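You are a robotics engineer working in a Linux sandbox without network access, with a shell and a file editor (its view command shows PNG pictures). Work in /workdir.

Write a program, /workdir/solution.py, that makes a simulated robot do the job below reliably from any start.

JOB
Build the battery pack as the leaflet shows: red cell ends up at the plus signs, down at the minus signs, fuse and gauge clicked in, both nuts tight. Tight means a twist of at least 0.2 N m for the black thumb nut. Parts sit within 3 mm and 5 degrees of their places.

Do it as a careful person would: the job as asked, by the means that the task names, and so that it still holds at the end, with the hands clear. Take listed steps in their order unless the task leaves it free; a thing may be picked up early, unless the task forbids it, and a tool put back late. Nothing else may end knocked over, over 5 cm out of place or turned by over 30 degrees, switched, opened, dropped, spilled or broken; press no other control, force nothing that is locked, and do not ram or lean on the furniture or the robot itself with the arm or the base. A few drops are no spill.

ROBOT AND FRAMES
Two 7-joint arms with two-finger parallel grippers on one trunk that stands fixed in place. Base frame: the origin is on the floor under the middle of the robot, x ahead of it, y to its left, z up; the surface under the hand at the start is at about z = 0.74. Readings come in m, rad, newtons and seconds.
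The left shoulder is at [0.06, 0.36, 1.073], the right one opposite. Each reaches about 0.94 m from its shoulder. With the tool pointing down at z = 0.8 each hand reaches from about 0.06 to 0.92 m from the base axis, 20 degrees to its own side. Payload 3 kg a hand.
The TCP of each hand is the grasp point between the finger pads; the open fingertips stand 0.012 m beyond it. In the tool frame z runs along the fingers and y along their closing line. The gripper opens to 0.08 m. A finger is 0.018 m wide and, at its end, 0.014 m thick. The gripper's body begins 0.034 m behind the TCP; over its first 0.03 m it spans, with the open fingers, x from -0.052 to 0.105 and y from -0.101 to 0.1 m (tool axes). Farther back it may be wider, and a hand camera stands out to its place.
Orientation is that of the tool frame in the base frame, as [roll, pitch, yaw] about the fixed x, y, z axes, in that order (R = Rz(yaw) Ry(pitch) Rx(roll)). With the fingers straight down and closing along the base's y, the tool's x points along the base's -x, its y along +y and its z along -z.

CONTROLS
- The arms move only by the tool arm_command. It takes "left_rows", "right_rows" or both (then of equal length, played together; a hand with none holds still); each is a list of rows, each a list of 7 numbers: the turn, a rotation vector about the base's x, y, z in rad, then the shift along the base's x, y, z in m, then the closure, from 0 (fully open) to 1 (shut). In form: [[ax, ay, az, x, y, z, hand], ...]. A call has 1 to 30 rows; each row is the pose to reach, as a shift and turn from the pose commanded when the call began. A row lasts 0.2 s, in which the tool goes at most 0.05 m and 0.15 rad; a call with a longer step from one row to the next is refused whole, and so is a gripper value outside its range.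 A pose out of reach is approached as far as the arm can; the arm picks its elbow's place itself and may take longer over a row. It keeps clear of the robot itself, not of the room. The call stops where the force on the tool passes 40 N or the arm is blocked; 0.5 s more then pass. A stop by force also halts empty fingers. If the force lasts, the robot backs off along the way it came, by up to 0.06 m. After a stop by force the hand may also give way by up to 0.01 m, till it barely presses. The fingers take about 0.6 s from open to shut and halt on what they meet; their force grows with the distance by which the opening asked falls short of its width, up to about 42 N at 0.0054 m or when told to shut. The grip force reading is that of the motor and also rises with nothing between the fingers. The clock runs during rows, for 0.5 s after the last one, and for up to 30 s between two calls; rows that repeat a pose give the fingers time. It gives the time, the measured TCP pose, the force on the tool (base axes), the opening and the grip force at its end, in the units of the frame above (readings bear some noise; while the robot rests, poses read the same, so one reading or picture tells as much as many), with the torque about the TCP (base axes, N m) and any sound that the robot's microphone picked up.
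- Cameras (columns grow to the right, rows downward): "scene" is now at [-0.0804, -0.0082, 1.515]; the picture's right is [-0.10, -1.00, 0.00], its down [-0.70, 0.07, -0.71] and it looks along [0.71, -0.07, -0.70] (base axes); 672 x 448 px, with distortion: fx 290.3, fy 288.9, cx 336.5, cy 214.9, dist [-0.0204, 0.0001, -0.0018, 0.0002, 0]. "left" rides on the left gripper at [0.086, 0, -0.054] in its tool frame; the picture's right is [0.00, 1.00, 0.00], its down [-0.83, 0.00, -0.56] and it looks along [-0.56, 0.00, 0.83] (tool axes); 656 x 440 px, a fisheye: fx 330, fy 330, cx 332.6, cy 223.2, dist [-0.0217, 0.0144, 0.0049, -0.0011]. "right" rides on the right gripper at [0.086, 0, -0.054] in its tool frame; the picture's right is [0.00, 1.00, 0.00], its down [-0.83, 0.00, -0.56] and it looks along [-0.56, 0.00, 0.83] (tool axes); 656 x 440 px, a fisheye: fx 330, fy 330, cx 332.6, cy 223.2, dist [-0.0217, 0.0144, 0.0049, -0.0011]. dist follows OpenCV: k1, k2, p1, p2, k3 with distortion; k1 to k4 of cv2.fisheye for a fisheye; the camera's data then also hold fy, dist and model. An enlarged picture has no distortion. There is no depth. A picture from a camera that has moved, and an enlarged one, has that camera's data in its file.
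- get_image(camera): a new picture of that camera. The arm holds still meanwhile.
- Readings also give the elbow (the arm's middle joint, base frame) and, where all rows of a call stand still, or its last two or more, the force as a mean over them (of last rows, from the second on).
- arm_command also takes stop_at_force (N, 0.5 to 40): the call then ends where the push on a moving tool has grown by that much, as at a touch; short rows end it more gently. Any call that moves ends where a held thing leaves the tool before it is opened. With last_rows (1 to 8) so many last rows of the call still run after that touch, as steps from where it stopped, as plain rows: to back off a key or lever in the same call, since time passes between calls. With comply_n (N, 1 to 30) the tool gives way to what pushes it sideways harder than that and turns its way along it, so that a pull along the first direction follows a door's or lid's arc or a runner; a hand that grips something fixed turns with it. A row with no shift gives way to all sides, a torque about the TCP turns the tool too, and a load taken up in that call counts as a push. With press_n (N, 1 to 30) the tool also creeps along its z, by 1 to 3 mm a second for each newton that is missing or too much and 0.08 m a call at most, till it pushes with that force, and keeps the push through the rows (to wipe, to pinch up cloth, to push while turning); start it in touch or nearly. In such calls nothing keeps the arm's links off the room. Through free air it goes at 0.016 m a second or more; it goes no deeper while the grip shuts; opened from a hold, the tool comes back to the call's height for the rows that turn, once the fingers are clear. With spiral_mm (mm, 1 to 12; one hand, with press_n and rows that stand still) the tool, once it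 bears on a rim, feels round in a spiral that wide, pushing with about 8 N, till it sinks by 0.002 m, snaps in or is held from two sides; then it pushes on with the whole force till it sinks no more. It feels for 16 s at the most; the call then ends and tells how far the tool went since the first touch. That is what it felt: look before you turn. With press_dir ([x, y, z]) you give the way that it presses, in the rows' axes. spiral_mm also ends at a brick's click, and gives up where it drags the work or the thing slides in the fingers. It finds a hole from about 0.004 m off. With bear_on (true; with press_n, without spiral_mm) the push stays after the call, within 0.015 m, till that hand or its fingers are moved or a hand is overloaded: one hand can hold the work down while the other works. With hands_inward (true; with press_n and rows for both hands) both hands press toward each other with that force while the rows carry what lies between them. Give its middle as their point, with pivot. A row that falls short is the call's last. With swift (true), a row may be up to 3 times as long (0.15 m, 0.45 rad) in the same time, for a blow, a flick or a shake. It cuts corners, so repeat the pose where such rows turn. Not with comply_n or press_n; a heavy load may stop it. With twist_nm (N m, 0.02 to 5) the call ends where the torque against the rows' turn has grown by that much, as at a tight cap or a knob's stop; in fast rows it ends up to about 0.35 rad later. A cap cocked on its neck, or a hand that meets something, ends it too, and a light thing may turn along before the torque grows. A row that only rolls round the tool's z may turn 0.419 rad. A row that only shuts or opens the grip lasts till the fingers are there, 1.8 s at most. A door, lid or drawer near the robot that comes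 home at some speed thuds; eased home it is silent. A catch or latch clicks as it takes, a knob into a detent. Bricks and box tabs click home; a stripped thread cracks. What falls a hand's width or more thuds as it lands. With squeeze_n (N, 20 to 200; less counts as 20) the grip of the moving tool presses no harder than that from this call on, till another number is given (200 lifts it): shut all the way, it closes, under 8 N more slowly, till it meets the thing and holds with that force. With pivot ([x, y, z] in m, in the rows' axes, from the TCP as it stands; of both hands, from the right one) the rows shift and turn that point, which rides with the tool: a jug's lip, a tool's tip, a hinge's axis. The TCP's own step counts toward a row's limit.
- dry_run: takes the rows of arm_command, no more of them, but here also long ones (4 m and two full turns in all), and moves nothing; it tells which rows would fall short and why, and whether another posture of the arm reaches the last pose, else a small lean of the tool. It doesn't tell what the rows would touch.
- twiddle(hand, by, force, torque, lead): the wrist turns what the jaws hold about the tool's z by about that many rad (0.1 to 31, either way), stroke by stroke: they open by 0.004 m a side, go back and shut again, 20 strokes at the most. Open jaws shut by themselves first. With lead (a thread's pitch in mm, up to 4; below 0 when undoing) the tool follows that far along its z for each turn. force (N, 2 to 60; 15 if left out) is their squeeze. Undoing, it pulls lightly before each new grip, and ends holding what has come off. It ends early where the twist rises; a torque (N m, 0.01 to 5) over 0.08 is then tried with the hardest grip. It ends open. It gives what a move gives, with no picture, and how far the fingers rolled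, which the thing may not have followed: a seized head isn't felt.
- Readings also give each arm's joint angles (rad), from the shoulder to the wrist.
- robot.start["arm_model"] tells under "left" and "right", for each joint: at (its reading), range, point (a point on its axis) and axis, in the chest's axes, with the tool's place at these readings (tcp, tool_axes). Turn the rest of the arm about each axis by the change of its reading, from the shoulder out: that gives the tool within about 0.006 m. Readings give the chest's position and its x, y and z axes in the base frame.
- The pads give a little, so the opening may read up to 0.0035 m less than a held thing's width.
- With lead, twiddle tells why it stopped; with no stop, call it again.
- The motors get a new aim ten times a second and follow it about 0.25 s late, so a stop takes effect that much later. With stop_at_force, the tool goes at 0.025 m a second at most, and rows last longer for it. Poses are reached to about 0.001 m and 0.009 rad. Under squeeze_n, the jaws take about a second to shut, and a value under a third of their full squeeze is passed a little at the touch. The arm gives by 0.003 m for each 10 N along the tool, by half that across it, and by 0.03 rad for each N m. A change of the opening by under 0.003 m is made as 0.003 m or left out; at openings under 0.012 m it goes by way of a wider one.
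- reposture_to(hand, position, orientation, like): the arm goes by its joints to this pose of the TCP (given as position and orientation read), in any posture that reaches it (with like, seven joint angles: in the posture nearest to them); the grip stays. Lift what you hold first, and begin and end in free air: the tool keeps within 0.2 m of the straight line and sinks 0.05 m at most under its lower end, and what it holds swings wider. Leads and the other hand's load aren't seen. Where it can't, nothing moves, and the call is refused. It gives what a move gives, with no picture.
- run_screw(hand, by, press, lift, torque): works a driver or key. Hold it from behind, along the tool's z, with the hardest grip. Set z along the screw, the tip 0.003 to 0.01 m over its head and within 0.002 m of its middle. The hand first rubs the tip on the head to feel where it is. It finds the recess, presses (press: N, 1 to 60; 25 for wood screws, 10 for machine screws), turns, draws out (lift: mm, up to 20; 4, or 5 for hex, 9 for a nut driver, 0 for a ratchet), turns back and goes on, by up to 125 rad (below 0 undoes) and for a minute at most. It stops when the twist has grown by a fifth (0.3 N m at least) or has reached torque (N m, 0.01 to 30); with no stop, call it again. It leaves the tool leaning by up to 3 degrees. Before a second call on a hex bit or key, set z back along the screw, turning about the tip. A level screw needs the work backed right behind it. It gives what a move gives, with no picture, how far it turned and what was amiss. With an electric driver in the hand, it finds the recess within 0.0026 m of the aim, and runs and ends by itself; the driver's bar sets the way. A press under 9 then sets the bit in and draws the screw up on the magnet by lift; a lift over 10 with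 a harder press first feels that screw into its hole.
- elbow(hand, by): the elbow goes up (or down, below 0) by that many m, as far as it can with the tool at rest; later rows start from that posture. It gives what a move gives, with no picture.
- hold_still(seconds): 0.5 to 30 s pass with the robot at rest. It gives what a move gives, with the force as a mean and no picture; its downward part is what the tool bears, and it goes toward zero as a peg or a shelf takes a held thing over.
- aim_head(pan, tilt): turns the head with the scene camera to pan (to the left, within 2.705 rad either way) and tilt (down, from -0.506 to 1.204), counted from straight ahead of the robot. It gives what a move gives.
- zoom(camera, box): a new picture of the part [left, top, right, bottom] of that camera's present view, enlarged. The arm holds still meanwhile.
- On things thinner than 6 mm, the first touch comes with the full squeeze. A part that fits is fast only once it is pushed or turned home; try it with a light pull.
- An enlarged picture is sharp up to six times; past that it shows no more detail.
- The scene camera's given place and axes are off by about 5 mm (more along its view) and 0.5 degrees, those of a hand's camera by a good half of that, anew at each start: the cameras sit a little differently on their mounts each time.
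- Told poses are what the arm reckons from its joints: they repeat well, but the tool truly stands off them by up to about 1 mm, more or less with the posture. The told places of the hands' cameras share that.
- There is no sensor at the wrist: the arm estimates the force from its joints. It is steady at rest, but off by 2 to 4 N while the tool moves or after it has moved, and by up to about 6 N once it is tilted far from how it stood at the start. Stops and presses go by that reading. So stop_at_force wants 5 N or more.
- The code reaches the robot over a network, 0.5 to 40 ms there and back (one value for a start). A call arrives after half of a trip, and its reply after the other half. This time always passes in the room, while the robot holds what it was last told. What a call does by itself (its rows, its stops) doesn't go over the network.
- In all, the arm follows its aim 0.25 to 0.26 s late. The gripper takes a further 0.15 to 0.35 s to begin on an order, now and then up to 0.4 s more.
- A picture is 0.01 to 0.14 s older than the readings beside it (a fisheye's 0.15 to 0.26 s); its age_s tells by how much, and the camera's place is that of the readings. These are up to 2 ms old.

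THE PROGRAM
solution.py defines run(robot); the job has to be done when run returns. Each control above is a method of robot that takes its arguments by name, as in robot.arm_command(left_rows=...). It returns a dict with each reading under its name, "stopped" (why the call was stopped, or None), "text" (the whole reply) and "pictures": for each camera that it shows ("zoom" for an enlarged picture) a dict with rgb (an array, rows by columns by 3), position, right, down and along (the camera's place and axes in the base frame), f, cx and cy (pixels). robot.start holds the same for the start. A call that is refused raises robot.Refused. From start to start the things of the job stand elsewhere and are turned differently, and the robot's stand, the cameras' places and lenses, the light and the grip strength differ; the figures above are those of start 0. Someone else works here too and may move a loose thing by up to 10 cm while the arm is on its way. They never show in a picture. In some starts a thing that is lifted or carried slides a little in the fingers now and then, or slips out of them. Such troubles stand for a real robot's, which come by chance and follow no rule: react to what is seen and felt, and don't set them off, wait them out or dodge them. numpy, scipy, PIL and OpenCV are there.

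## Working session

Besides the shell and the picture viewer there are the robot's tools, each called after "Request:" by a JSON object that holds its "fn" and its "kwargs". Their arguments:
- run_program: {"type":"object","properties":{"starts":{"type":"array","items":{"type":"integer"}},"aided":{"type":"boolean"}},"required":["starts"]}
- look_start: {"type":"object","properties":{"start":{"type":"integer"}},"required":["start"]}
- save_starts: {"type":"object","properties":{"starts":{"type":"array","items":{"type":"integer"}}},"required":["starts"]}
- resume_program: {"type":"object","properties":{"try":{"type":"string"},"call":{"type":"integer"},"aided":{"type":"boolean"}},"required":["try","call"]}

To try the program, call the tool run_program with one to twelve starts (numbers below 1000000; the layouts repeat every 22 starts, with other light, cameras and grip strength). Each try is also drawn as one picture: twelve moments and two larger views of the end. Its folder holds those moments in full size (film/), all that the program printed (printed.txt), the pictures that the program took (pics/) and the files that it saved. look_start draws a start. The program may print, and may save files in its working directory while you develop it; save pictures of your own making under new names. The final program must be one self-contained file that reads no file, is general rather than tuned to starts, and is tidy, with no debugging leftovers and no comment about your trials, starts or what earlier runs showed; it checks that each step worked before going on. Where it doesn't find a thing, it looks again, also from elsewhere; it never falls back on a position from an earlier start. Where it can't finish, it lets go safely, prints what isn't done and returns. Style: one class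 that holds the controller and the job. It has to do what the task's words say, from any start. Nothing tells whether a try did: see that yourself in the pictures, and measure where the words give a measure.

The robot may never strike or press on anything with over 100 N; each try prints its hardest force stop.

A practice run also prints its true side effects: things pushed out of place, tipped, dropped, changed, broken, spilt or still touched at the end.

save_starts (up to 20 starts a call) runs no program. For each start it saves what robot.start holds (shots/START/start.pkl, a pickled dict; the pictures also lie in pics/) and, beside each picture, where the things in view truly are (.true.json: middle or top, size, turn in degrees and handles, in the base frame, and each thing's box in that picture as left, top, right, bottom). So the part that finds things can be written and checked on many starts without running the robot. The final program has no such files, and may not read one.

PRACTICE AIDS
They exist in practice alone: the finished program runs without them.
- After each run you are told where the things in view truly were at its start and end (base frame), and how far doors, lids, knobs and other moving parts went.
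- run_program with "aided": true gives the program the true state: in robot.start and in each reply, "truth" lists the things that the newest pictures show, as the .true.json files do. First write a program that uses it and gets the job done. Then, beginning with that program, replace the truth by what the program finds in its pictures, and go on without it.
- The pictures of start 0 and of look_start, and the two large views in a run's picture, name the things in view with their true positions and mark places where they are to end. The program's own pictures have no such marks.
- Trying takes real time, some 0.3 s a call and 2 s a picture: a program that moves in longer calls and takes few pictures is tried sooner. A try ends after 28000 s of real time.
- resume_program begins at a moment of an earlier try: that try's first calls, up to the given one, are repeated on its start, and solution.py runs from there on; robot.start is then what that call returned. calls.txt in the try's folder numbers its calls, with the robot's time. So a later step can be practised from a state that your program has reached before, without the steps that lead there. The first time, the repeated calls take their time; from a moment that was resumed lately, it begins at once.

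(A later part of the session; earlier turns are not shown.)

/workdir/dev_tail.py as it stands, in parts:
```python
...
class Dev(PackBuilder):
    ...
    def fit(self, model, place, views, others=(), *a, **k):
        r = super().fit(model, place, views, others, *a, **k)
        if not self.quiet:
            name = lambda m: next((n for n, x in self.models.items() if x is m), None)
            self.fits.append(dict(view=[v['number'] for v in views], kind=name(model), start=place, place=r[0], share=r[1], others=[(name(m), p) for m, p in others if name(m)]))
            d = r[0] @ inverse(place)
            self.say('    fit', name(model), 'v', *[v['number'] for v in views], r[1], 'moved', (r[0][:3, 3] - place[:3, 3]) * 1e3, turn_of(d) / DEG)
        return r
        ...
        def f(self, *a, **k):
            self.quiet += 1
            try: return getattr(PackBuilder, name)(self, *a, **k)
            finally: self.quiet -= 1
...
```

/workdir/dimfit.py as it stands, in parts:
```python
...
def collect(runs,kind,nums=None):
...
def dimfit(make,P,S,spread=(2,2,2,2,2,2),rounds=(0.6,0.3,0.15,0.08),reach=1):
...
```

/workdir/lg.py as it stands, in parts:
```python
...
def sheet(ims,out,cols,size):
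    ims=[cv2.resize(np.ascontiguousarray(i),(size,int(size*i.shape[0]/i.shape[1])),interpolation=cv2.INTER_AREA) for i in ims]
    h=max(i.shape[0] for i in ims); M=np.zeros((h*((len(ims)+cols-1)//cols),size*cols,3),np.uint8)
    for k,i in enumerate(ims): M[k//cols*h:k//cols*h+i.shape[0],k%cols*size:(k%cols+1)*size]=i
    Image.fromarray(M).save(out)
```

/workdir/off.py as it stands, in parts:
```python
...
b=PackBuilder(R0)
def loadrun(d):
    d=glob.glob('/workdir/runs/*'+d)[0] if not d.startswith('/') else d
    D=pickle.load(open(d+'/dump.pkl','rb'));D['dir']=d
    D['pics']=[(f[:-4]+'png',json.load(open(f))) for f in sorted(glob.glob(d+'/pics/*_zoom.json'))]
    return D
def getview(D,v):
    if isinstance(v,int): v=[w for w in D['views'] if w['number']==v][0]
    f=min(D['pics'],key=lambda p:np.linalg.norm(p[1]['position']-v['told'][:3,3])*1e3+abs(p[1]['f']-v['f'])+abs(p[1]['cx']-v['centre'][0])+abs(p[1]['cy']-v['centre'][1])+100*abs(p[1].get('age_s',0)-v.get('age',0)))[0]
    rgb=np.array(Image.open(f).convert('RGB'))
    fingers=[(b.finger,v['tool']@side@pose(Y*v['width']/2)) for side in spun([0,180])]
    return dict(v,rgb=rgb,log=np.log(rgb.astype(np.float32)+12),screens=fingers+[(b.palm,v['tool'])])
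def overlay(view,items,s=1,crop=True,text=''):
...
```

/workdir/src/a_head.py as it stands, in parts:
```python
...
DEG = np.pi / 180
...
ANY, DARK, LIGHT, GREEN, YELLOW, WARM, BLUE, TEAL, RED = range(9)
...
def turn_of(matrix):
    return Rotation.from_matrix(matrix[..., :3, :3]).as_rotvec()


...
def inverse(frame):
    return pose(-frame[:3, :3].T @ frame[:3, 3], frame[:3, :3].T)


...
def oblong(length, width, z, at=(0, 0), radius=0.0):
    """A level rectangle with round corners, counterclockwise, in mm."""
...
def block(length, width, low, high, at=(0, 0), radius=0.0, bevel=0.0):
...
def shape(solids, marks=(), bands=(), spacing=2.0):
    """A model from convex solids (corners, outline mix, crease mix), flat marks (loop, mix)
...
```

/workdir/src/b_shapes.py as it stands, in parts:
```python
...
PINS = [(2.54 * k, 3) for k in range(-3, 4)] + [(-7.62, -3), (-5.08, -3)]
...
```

View /workdir/v/a.png

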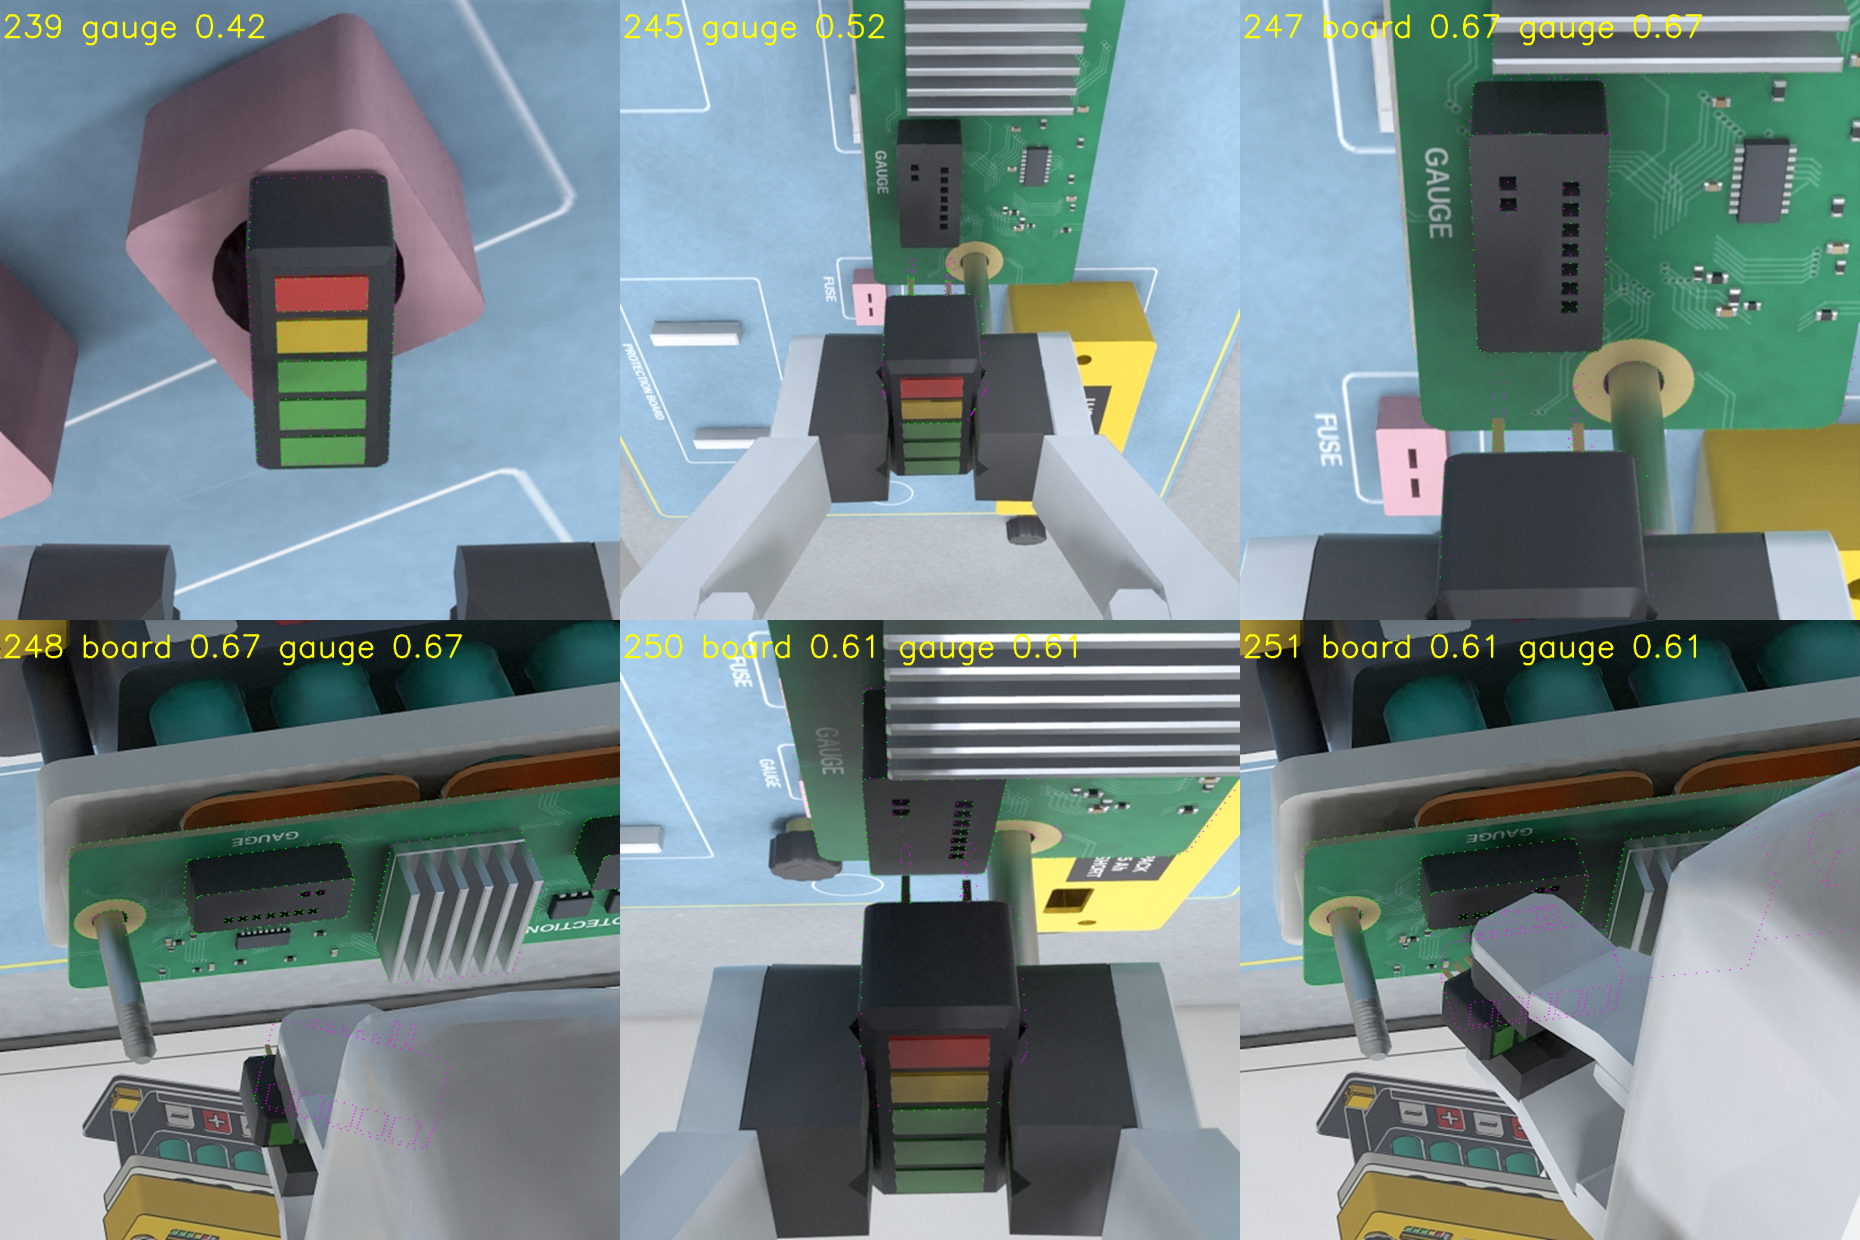

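```bash
cd /workdir && export OMP_NUM_THREADS=1 && cat > p6.py <<'EOF'
exec(open('dimfit.py').read())
def make(L=28,W=13,H=12.9,lo=0,bv=1,pl=-6.9,lw=3.9,lh=8,lz=13.1,lp=5,py=3,pw=.8):
    return shape([(block(L,W,lo,H,bevel=bv), DARK, None)]
                  + [(block(pw,pw,pl,lo+.3,(x,y/3*py)), WARM, None) for x,y in PINS],
                  [(oblong(lw,lh,lz,(lp*(k-2),0)), mix) for k, mix in enumerate((RED, WARM, GREEN, GREEN, GREEN))], spacing=1.2)
S=collect(['019_start8'],'gauge',(212,218,223,226,232,237,239))+collect(['010_start8'],'gauge',(251,257,262,265))
D=loadrun('019_start8');f=[f for f in D['fits'] if f['view']==[245] and f['kind']=='gauge'][0]
S+=[(getview(D,245),f['start'],[])]*2+[(getview(D,247),f['start'],[])]
print(len(S),[s[0]['number'] for s in S])
P=dimfit(make,dict(W=13,H=12.9,bv=1,pl=-6.9,lw=3.9,lh=8,lz=13.1,lp=5,py=3,pw=.8),S,(2,2,2,3,3,3),rounds=(.4,.2,.1,.05),reach=2)
m=make(**P);ims=[]
for v,p,o in S[:7]+S[-1:]:
    q,s=b.fit(m,p,[v],o,(2,2,2,3,3,3),2);ims.append(overlay(v,[(m,q,o)],2,text=f'{s:.2f} {turn_of(q@inverse(p))/DEG}'))
sheet(ims,'v/a.png',4,480)
EOF
time python p6.py
```

```text
14 [212, 218, 223, 226, 232, 237, 239, 251, 257, 262, 265, 245, 245, 247]
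0.4 0.797 {'W': 12.6, 'H': 12.9, 'bv': 1, 'pl': -6.9, 'lw': 3.9, 'lh': 8.4, 'lz': 12.7, 'lp': 5, 'py': 3, 'pw': 0.8}
0.2 0.8 {'W': 12.6, 'H': 12.9, 'bv': 1, 'pl': -6.9, 'lw': 3.9, 'lh': 8.4, 'lz': 12.7, 'lp': 5, 'py': 3, 'pw': 0.8}
0.1 0.811 {'W': 12.6, 'H': 12.9, 'bv': 1, 'pl': -6.9, 'lw': 3.9, 'lh': 8.4, 'lz': 12.7, 'lp': 5, 'py': 2.9, 'pw': 0.9}
0.05 0.818 {'W': 12.6, 'H': 12.9, 'bv': 1, 'pl': -6.9, 'lw': 3.9, 'lh': 8.4, 'lz': 12.7, 'lp': 5, 'py': 2.95, 'pw': 0.85}
real	0m17.575s
user	0m17.339s
sys	0m0.217s
```

View /workdir/v/a.png

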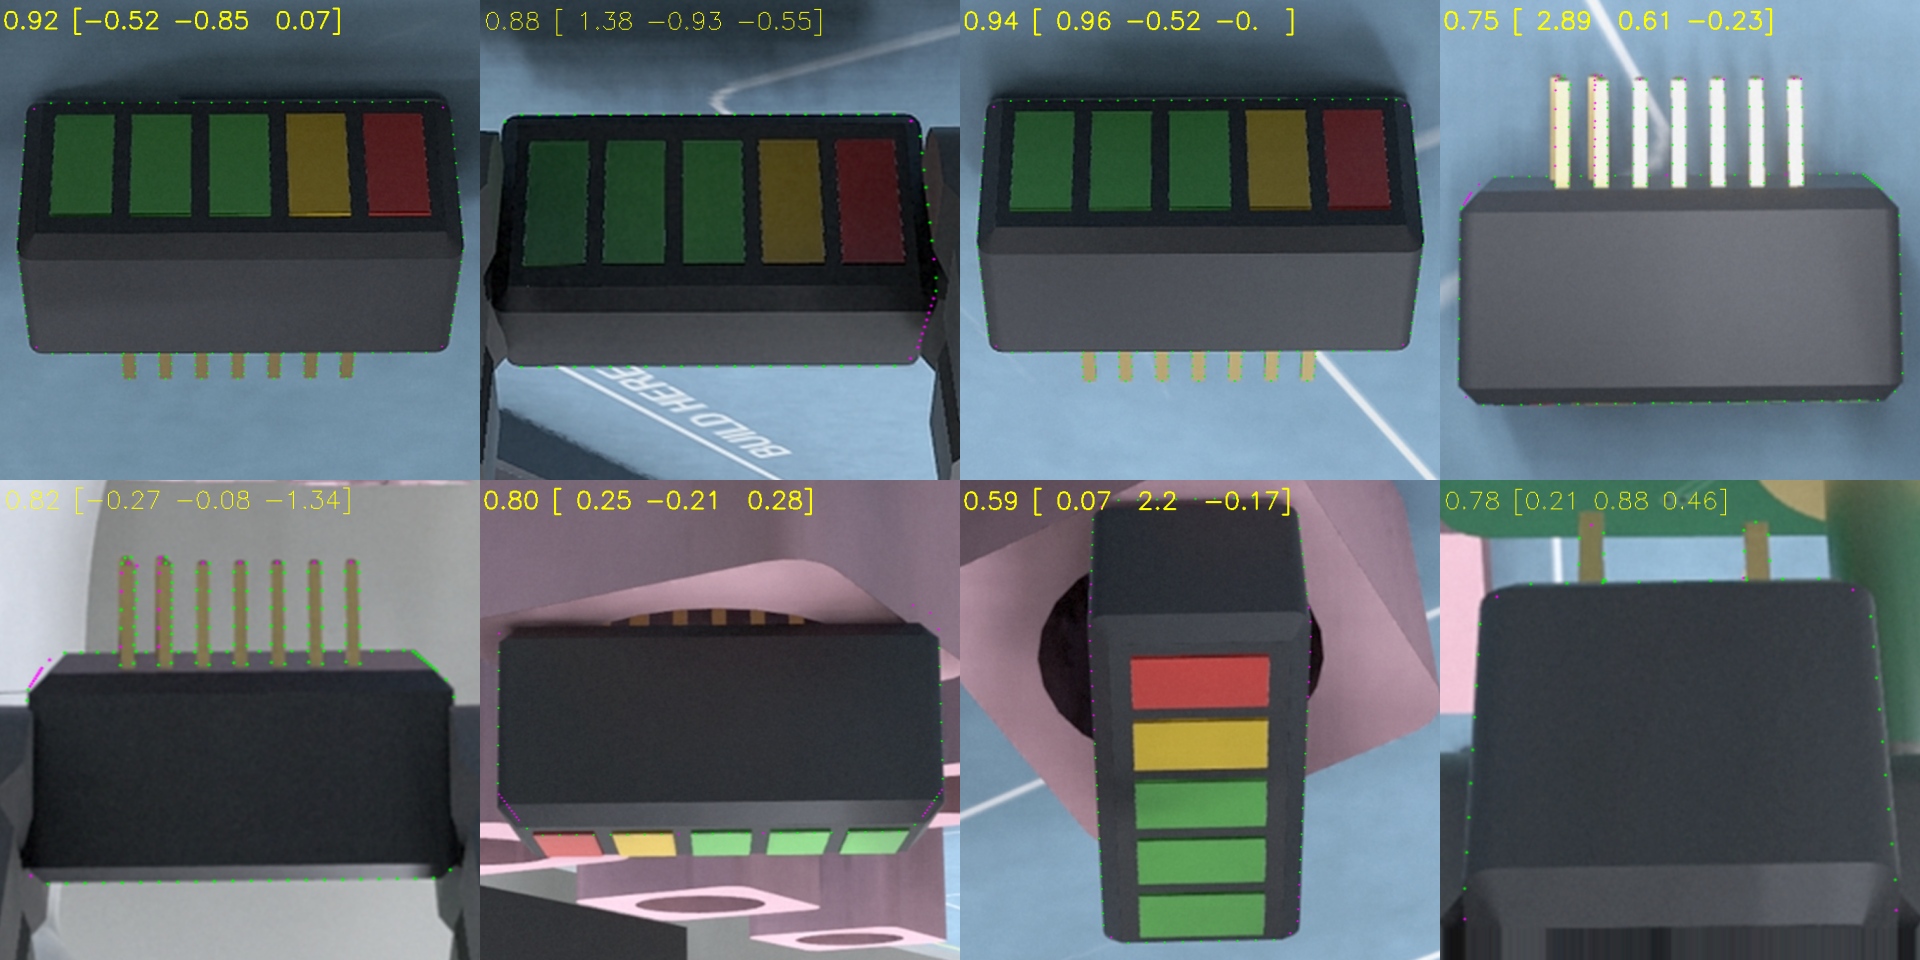

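```bash
cd /workdir && ls && wc -l src/*.py && cat src/a_head.py src/b_shapes.py
```

```text
bak
build.py
d1.py
d2.py
d3.py
dev_tail.py
dimfit.py
dims.py
e1.py
e2.py
e3.py
ed.py
ex.py
g1.py
lg.py
lo.sh
m1.py
m2.py
m3.py
m4.py
mont.py
o1.py
o2.py
o3.py
o4.py
o5.py
o6.py
o7.py
o8.py
off.py
p1.py
p2.py
p3.py
p4.py
p5.py
p6.py
pics
q1.py
q2.py
q3.py
runs
s1.py
shots
solution.py
src
start0
surveys.pkl
t1.py
t2.py
t3.py
t4.py
t5.py
t6.py
t7.py
t8.py
t9.py
tr.py
tri.py
v
vf.py
vp.py
  174 src/a_head.py
  154 src/b_shapes.py
  298 src/c_robot.py
  154 src/d_vision.py
  240 src/e_survey.py
   79 src/f_plan.py
  152 src/g_handle.py
  106 src/h_plug.py
   74 src/i_job.py
 1431 total
"""Builds the battery pack of the leaflet with two arms, guided by shape models of its parts."""

from itertools import product

import cv2
import numpy as np
from scipy import ndimage
from scipy.optimize import least_squares
from scipy.spatial import ConvexHull, cKDTree
from scipy.spatial.transform import Rotation

MM = 1e-3
DEG = np.pi / 180
X, Y, Z = np.eye(3)
DOWN = np.diag([-1.0, 1.0, -1.0])

# An edge is sought where one of these mixes of log(R, G, B) falls from its inside to its outside.
ANY, DARK, LIGHT, GREEN, YELLOW, WARM, BLUE, TEAL, RED = range(9)
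MIXES = np.array([[0, 0, 0], [-.33, -.33, -.33], [.33, .33, .33], [-.6, 1, -.4], [.5, .5, -1],
                  [1, 0, -1], [-1, 0, 1], [-1, 1, 0], [1, -1, 0]], np.float32)


def turn(vector):
    return Rotation.from_rotvec(vector).as_matrix()


def turn_of(matrix):
    return Rotation.from_matrix(matrix[..., :3, :3]).as_rotvec()


def pose(position=(0, 0, 0), axes=np.eye(3)):
    """One frame, or many if several positions or axes are given."""
    result = np.zeros(np.broadcast_shapes(np.shape(position)[:-1], np.shape(axes)[:-2]) + (4, 4))
    result[..., :3, :3], result[..., :3, 3], result[..., 3, 3] = axes, position, 1
    return result


def spun(degrees):
    """Frames turned about z."""
    return pose(axes=turn(np.multiply.outer(np.multiply(degrees, DEG), Z)))


def inverse(frame):
    return pose(-frame[:3, :3].T @ frame[:3, 3], frame[:3, :3].T)


def carry(frame, points):
    if frame.ndim == 2:
        return points @ frame[:3, :3].T + frame[:3, 3]
    return points @ frame[:, :3, :3].transpose(0, 2, 1) + frame[:, None, :3, 3]


def shifted(frame, shift):
    return pose(frame[..., :3, 3] + shift, frame[..., :3, :3])


def nudged(frame, change, about=None):
    """The frame shifted by change[:3] and turned by change[3:], at its own origin or in the frame about."""
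    about = pose(frame[:3, 3]) if about is None else about
    return about @ pose(change[:3], turn(change[3:])) @ inverse(about) @ frame


def spreads(values):
    """Shifts in mm and turns in degrees, three of each by turns, in m and rad."""
    return np.multiply(values, np.resize(np.repeat([MM, DEG], 3), len(values)))


def unit(vectors):
    return vectors / (np.linalg.norm(vectors, axis=-1, keepdims=True) + 1e-12)


def oblong(length, width, z, at=(0, 0), radius=0.0):
    """A level rectangle with round corners, counterclockwise, in mm."""
    points = []
    for quarter, corner in enumerate([(1, 1), (-1, 1), (-1, -1), (1, -1)]):
        middle = np.add(at, np.multiply(corner, (length / 2 - radius, width / 2 - radius)))
        for angle in (quarter + np.linspace(0, 1, 4 if radius else 1)) * np.pi / 2:
            points.append([*(middle + radius * np.array([np.cos(angle), np.sin(angle)])), z])
    return np.array(points)


def circle(diameter, z, at=(0, 0), sides=32):
    angle = np.arange(sides) * 2 * np.pi / sides
    return np.stack([at[0] + diameter / 2 * np.cos(angle), at[1] + diameter / 2 * np.sin(angle),
                     np.full(sides, z)], 1)


def block(length, width, low, high, at=(0, 0), radius=0.0, bevel=0.0):
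    inner = (length - 2 * bevel, width - 2 * bevel)
    rings = [oblong(*inner, z, at, radius) for z in (low, high)]
    if bevel:
        rings += [oblong(*size, z, at) for z in (low + bevel, high - bevel)
                  for size in ((length, inner[1]), (inner[0], width))]
    return np.vstack(rings)


def rod(diameter, low, high, at=(0, 0), sides=32):
    return np.vstack([circle(diameter, z, at, sides) for z in (low, high)])


def upright(loop, y):
    """A level loop stood up on the wall at y, facing away from the origin."""
    stood = np.stack([loop[:, 0], np.full(len(loop), y), loop[:, 1]], 1)
    return stood if y < 0 else stood[::-1]


def girth(points):
    return np.median(np.ptp(points, axis=0)) * MM


def shape(solids, marks=(), bands=(), spacing=2.0):
    """A model from convex solids (corners, outline mix, crease mix), flat marks (loop, mix)
    and the edges of bands round its z axis (loop, the way out of the band, mix)."""
    planes, corners, lines = [], [], []
    for points, rim, crease in solids:
        hull = ConvexHull(points)
        planes.append(np.unique(hull.equations.round(6), axis=0) * [1, 1, 1, MM])
        corners.append(points[hull.vertices] * MM)
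        for face, neighbours in enumerate(hull.neighbors):
            for skipped, other in enumerate(neighbours):
                one, two = hull.equations[face, :3], hull.equations[other, :3]
                if other > face and one @ two < 0.9999 and rim is not None:
                    start, end = points[np.delete(hull.simplices[face], skipped)]
                    sharp = crease is not None and one @ two < 0.5
                    lines.append((start, end, one, two, one + two, rim, crease if sharp else -1, girth(points)))
    for loop, mix in marks:
        following = np.roll(loop, -1, axis=0)
        normal = unit(np.cross(loop, following).sum(0))
        lines += [(start, end, normal, normal, np.cross(end - start, normal), -1, mix, girth(loop))
                  for start, end in zip(loop, following)]
    for loop, out, mix in bands:
        for start, end in zip(loop, np.roll(loop, -1, axis=0)):
            normal = unit((start + end) * [1, 1, 0])
            lines.append((start, end, normal, normal, out, -1, mix, girth(loop)))
    samples = []
    for start, end, *rest in lines:
        length = np.linalg.norm(end - start)
        count = max(1, round(length / spacing))
        samples += [((start + (end - start) * (k + 0.5) / count) * MM, (end - start) / length, *rest,
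                     length / count / spacing) for k in range(count)]
    names = ("point", "tangent", "face1", "face2", "out", "rim", "crease", "girth", "weight")
    model = {name: np.array(column) for name, column in zip(names, zip(*samples))}
    return dict(model, planes=planes, corners=corners, extent=np.vstack(corners))


def skin(solids, spacing):
    """Points spread over the surfaces of convex solids (corners in m), their corners among them."""
    points = [np.vstack(solids)]
    for corners in solids:
        for a, b, c in corners[ConvexHull(corners).simplices]:
            count = int(2 * max(np.linalg.norm(side) for side in (b - a, c - a, c - b)) / spacing) + 1
            one, two = (share.ravel() / count for share in np.indices((count + 1, count + 1)))
            points.append((a + one[:, None] * (b - a) + two[:, None] * (c - a))[one + two <= 1.001])
    points = np.vstack(points)
    first = np.unique(np.floor(points / spacing), axis=0, return_index=True)[1]
    return points[np.union1d(first, np.arange(sum(map(len, solids))))]




def attitude(swing, yaw):
    """Tool axes: straight down with that yaw, then leant by the level rotation vector swing."""
    return turn(swing) @ turn(np.multiply.outer(yaw, Z)) @ DOWN


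def swing_and_yaw(tool):
    across = np.cross(-Z, tool[:3, 2])
    swing = unit(across) * np.arctan2(np.linalg.norm(across), -tool[2, 2])
    level = turn(-swing) @ tool[:3, :3] @ DOWN
    return swing, np.arctan2(level[1, 0], level[0, 0])


def wrapped(angle):
    return (angle + np.pi) % (2 * np.pi) - np.pi
# The kit, in mm. In each part's own frame x points right and y back as the leaflet shows it, z up.
POSTS = [(-62, 0), (62, 0)]
PEGS = [(-24, 0), (24, 0)]
PLUS_SLOTS = [(x, y) for x in (-36, 12) for y in (12, -12)]
MINUS_SLOTS = [(x, y) for x in (-12, 36) for y in (12, -12)]
FOAMS = [(x, y) for x in (-173, -227, -281, -335) for y in (-125, -63)]
FOAM_TOP = 22
FUSE_SOCKET, GAUGE_SOCKET, SOCKET_TOP = (-34, -10), (34, -11), 10.6
SOCKETS = dict(fuse=FUSE_SOCKET, gauge=GAUGE_SOCKET)
PINS = [(2.54 * k, 3) for k in range(-3, 4)] + [(-7.62, -3), (-5.08, -3)]
BLADES = [(-4.6, 0), (4.6, 0)]
MAT_TOP = 0.748
FLIPPED, ON_BACK, ON_FRONT = (pose(axes=turn(X * angle * DEG)) for angle in (180, -90, 90))
SEATS = dict(cell=38.4, frame=59.5, link=71, board=80.6, fuse=91.2, gauge=91.2, hood=73, nut=105)

PLAY = 8 * MM    # by how much the jaws open wider than what they take
HOP = 3.0        # the cost of setting a part down on the way, against those of grips and postures

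# The hand, in mm in the tool's frame; a finger as it stands when shut.
CAMERA_AXES = np.array([[0, 1, 0], [-0.83, 0, -0.56], [-0.56, 0, 0.83]])
FINGER = [np.vstack([oblong(13, 14, 12, (0, 7)), block(18, 14, -6, 9.5, (0, 7))]),
          np.vstack([oblong(18, 6, -6, (0, 11)), block(21, 15.5, -37, -27, (0, 18.75))])]
PALM = [np.vstack([oblong(34, 180, -35), oblong(42, 204, -46), oblong(64, 204, -103)]),
        block(20, 30, -78, -44, (-42, 0)), block(24, 22, -21, 1) @ CAMERA_AXES + [86, 0, -54],
        np.vstack([oblong(9, 10, -61, (85, 0)), oblong(9, 10, -84, (28, 0))]),
        rod(100, -160, -103, sides=12), rod(150, -260, -170, sides=12)]


def make_models():
    holder = shape(
        [(block(150, 64, 0, 6, radius=4), None, None), (block(104, 56, 6, 38, radius=5), DARK, ANY),
         (block(16, 15.6, 6, 15.5, (66, -20), bevel=1), YELLOW, None)]
        + [(rod(10.9, 6, 59, at, 24), DARK, ANY) for at in POSTS]
        + [(np.vstack([rod(5.8, 59, 115, at, 24), circle(3, 117, at, 24)]), ANY, None) for at in POSTS],
        [(circle(19, 38, at), DARK) for at in PLUS_SLOTS + MINUS_SLOTS]
        + [(upright(oblong(17.2, 17.3, 0, (x, 23.8), 2), -28), mix)
           for slots, mix in ((PLUS_SLOTS, RED), (MINUS_SLOTS, LIGHT)) for x, _ in slots[::2]])
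    mat = shape([(block(768, 329, -8, 0, (0, -25), 8), None, None)],
                [(oblong(762.7, 323.4, 0, (0, -25), 6), YELLOW), (oblong(757.8, 317.8, 0, (0, -25), 4), BLUE)],
                spacing=10)
    stands = shape([(block(31, 13, 0, 10, (168, -37)), WARM, None), (block(35, 15, 0, 10, (235, -37)), WARM, None)]
                   + [(block(6.3, 40, 0, 8, (x, -120)), WARM, None) for x in (191, 281)])
    foam = shape([(block(27.8, 27.8, 0, FOAM_TOP, radius=3), WARM, LIGHT)], [(circle(19.5, FOAM_TOP), DARK)],
                 spacing=1.5)
    cell = shape([(np.vstack([rod(18.4, -31.8, 31.3), rod(17, -32.5, 32)]), TEAL, None)],
                 [(circle(15.2, 32), RED), (circle(7.4, 32.05, sides=16), BLUE), (circle(14, -32.5)[::-1], RED)],
                 [(circle(18.41, 26), Z, RED), (circle(18.41, 21), -Z, RED)])
    frame = shape(
        [(block(144, 54, 0, 10, radius=4.7), ANY, LIGHT)] + [(rod(14, 10, 21, at, 24), ANY, None) for at in POSTS]
        + [(np.vstack([block(7, 7, 10, 17.5, at), oblong(4, 4, 20.2, at)]), ANY, None) for at in PEGS],
        [(circle(19.6, 10, at), ANY) for at in PLUS_SLOTS + MINUS_SLOTS]
        + [(circle(7, 21, at, 16), DARK) for at in POSTS])
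    link = shape([(block(43, 43, 0, 1.5, radius=6), WARM, None), (block(18, 18, 1.5, 9.5, radius=2), ANY, ANY)],
                 [(oblong(7.7, 7.7, 9.5), DARK)], spacing=1.5)
    board = shape(
        [(block(140, 50, 0, 1.6, radius=3), GREEN, None), (block(22, 30, 1.6, 14.6), ANY, None),
         (block(24, 11.1, 1.6, SOCKET_TOP, FUSE_SOCKET, 1), DARK, ANY),
         (block(28, 13, 1.6, SOCKET_TOP, GAUGE_SOCKET, 1), DARK, ANY)],
        [(circle(14.1, 1.6, at), WARM) for at in POSTS] + [(circle(6.9, 1.6, at, 16), BLUE) for at in POSTS]
        + [(oblong(5.9, 1.4, SOCKET_TOP, np.add(FUSE_SOCKET, at)), DARK) for at in BLADES]
        + [(oblong(1.4, 1.4, SOCKET_TOP, np.add(GAUGE_SOCKET, at)), DARK) for at in PINS])
    fuse = shape([(block(18.2, 4.6, 0, 10.2, bevel=0.5), BLUE, None), (block(19.2, 5.2, 9.6, 12.4, bevel=0.5), BLUE, None)]
                 + [(block(5.25, 0.7, -6.9, 0.3, at), ANY, None) for at in BLADES], spacing=0.8)
    gauge = shape([(block(28, 13, 0, 12.9, bevel=1), DARK, None)]
                  + [(block(0.8, 0.8, -6.9, 0, at), WARM, None) for at in PINS],
                  [(oblong(3.9, 8, 13.1, (5 * k - 10, 0)), mix)
                   for k, mix in enumerate((RED, WARM, GREEN, GREEN, GREEN))], spacing=1.2)
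    hood = shape([(block(148, 58, 0, 32, radius=4), YELLOW, ANY)],
                 [(circle(6.8, 32, at, 16), DARK) for at in POSTS]
                 + [(oblong(55.8, 29.8, 32, (-16, 0)), DARK), (oblong(29.6, 13.7, 32, (34, -11), 1.5), DARK)])
    lobes = circle(1, 0, sides=72) * np.resize(23.5 - 1.2 * np.cos(np.arange(6) * np.pi / 3), (72, 1)) + 16.5 * Z
    knob = carry(spun(15), np.vstack([rod(25.7, 5.5, 15, sides=12), circle(22, 16.4, sides=12)]))
    nut = shape([(knob, DARK, None), (rod(16, 0, 5.5), None, None)], [(lobes, ANY)], spacing=1.3)
    lean = turn(X * 62 * DEG).T
    leaflet = shape([(np.vstack([oblong(420, 297, 0, (0, 148.5)) @ lean, oblong(420, 170, -2, (0, 86))]), LIGHT, None)],
                    [(oblong(133, 52.5, 0.1, (127.5, 45.8), 3) @ lean, YELLOW),
                     (oblong(50, 26.5, 0.1, (113, 44.8)) @ lean, DARK)], spacing=6)
    sockets = {kind + " socket": shape([(block(*size, -9, 0), DARK, ANY)], spacing=1.5)
               for kind, size in (("fuse", (24, 11)), ("gauge", (28, 13)))}
    return dict(sockets, leaflet=leaflet, holder=holder, mat=mat, stands=stands, foam=foam, cell=cell, frame=frame, link=link, board=board,
                fuse=fuse, gauge=gauge, hood=hood, nut=nut)


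def pinches(point, closing, width, leans, cost=0.0, up=Z, lifts=(0,), rolls=(0,), sides=(1, -1)):
    """Ways to hold a part, as (tool frame in the part's frame, width, cost).

    The pads close along closing, centred over point, their lowest corners level with it or lifts higher."""
    result = []
    for lift, lean, roll, side in product(lifts, leans, rolls, sides):
        along = turn(side * closing * lean * DEG) @ -up
        axes = np.stack([np.cross(side * closing, along), side * closing, along], 1) @ turn(X * roll * DEG)
        pad = np.vstack([oblong(size, width + 4, z - 3) for size, z in ((13, 12), (18, 9.5))]) @ axes.T
        centre = point + up * (lift - (pad @ up).min()) - 3 * axes[:, 2]
        result.append((pose(centre * MM, axes), width * MM,
                       cost + 0.3 * lift + 0.4 * (lean / 30) ** 2 + (roll / 8) ** 2))
    return result


def snatches(corners, up, low, leans, rolls=(0,), arc=180):
    """Rough ways to hold these corners from any side, good enough to move a part to a better place."""
    result = []
    for angle in np.arange(0, arc, 15):
        closing = turn(up * angle * DEG) @ X
        across = np.cross(up, closing)
        reach = corners @ closing
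        ends = [(corners[abs(reach - end) < 1.5] @ across).mean() for end in (reach.min(), reach.max())]
        point = closing * (reach.min() + reach.max()) / 2 + across * np.mean(ends) + up * low
        skew = min(abs(ends[0] - ends[1]) / np.ptp(reach), 1)
        result += pinches(point, closing, np.ptp(reach), leans, 3 * skew, up, rolls=rolls)
    return result


def make_kinds(models):
    """For each kind of part: how many there are, its symmetry, the ways it rests, its colours and its grips."""
    leans = (0, 7, -7, 14, -14, 22, -22, 30, -30, 38, -38, 46, -46)
    steep = (0, 15, -15, 30, -30, 40, -40, 45, -45, 50, -50)
    level, dark = [pose()], (0, -0.5, -0.5)
    return dict(
        hood=dict(
            count=1, turns=1, rests=level, colours=[((0.5, 0.5, -1), 0.8, 0.4)],
            firm=[grip for x in (0, 20, -20, 38, -38, 55, -55) for grip in pinches((x, 0, 18), Y, 58, leans, abs(x) / 50)]),
        board=dict(
            count=1, turns=1, rests=level, colours=[((-0.6, 1, -0.4), 0.14, 0.25)],
            firm=pinches((0, 0, 3.5), Y, 30, leans) + pinches((0, 6, 5), X, 22, leans, 2)
            + [grip for x in (30, -30, 50, -50) for grip in pinches((x, 0, -3), Y, 50, leans, 2 + abs(x) / 50)]),
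        frame=dict(
            count=1, turns=2, rests=level, colours=[((1, 0, 0), 0.3, 0.35)],
            firm=[grip for x in (0, 20, 40, 58) for grip in pinches((x, 0, 2.5), Y, 54, leans, x / 50)]
            + [grip for closing in (X, Y) for grip in pinches((24, 0, 11), closing, 7, leans, 3)]),
        cell=dict(
            count=8, turns=24, rests=[pose(), FLIPPED], stands=level, nests=[(32.5, pose()), (32.5, FLIPPED)],
            lifts=(13, 16, 20), colours=[((-1, 1, 0), 0.12, 0.1)],
            firm=[grip for up in (Z, -Z) for lean in leans
                  for grip in pinches(up * (21 - abs(lean) / 12), Y, 18.4, [lean], up=up, sides=[1])]),
        link=dict(
            count=2, turns=4, rests=level, colours=[((1, 0, -1), 0.6, 0.35)],
            firm=pinches((0, 0, 2.7), Y, 18, leans, lifts=(0, 2), sides=[1]),
            rough=snatches(models["link"]["corners"][1] / MM, Z, 2.5, range(-36, 37, 4), (0, 8, -8, 14, -14), 90)),
        fuse=dict(
            count=1, turns=2, rests=[ON_FRONT, ON_BACK], lifts=(2.5, 4), colours=[((-1, 0, 1), 0.25, 0.25)],
            firm=pinches(9 * Z - 1.7 * Y, X, 18.6, steep, up=Y),
            rough=snatches(models["fuse"]["extent"] / MM, Y, -1.7, leans)),
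        nut=dict(
            count=2, turns=12, rests=level, lifts=(5,), colours=[(dark, 0.45, 0.5)],
            firm=pinches((0, 0, 4), Y, 25.2, leans, sides=[1])),
        gauge=dict(
            count=1, turns=1, rests=[ON_FRONT], stands=[ON_FRONT, ON_BACK], nests=[(FOAM_TOP, pose())],
            colours=[(dark, 0.45, 0.45), ((0.7, 0.3, -1), 0.75, 0.03)],
            firm=[grip for up in (Y, -Y) for grip in pinches(13 * Z - 5 * up, X, 28, steep, up=up, lifts=(0, 2, 4))]
            + pinches((0, 0, 3), Y, 13, leans),
            rough=[grip for up in (Y, -Y) for low in (-5, -1)
                   for grip in snatches(models["gauge"]["extent"] / MM, up, low, leans[:9])]))
```

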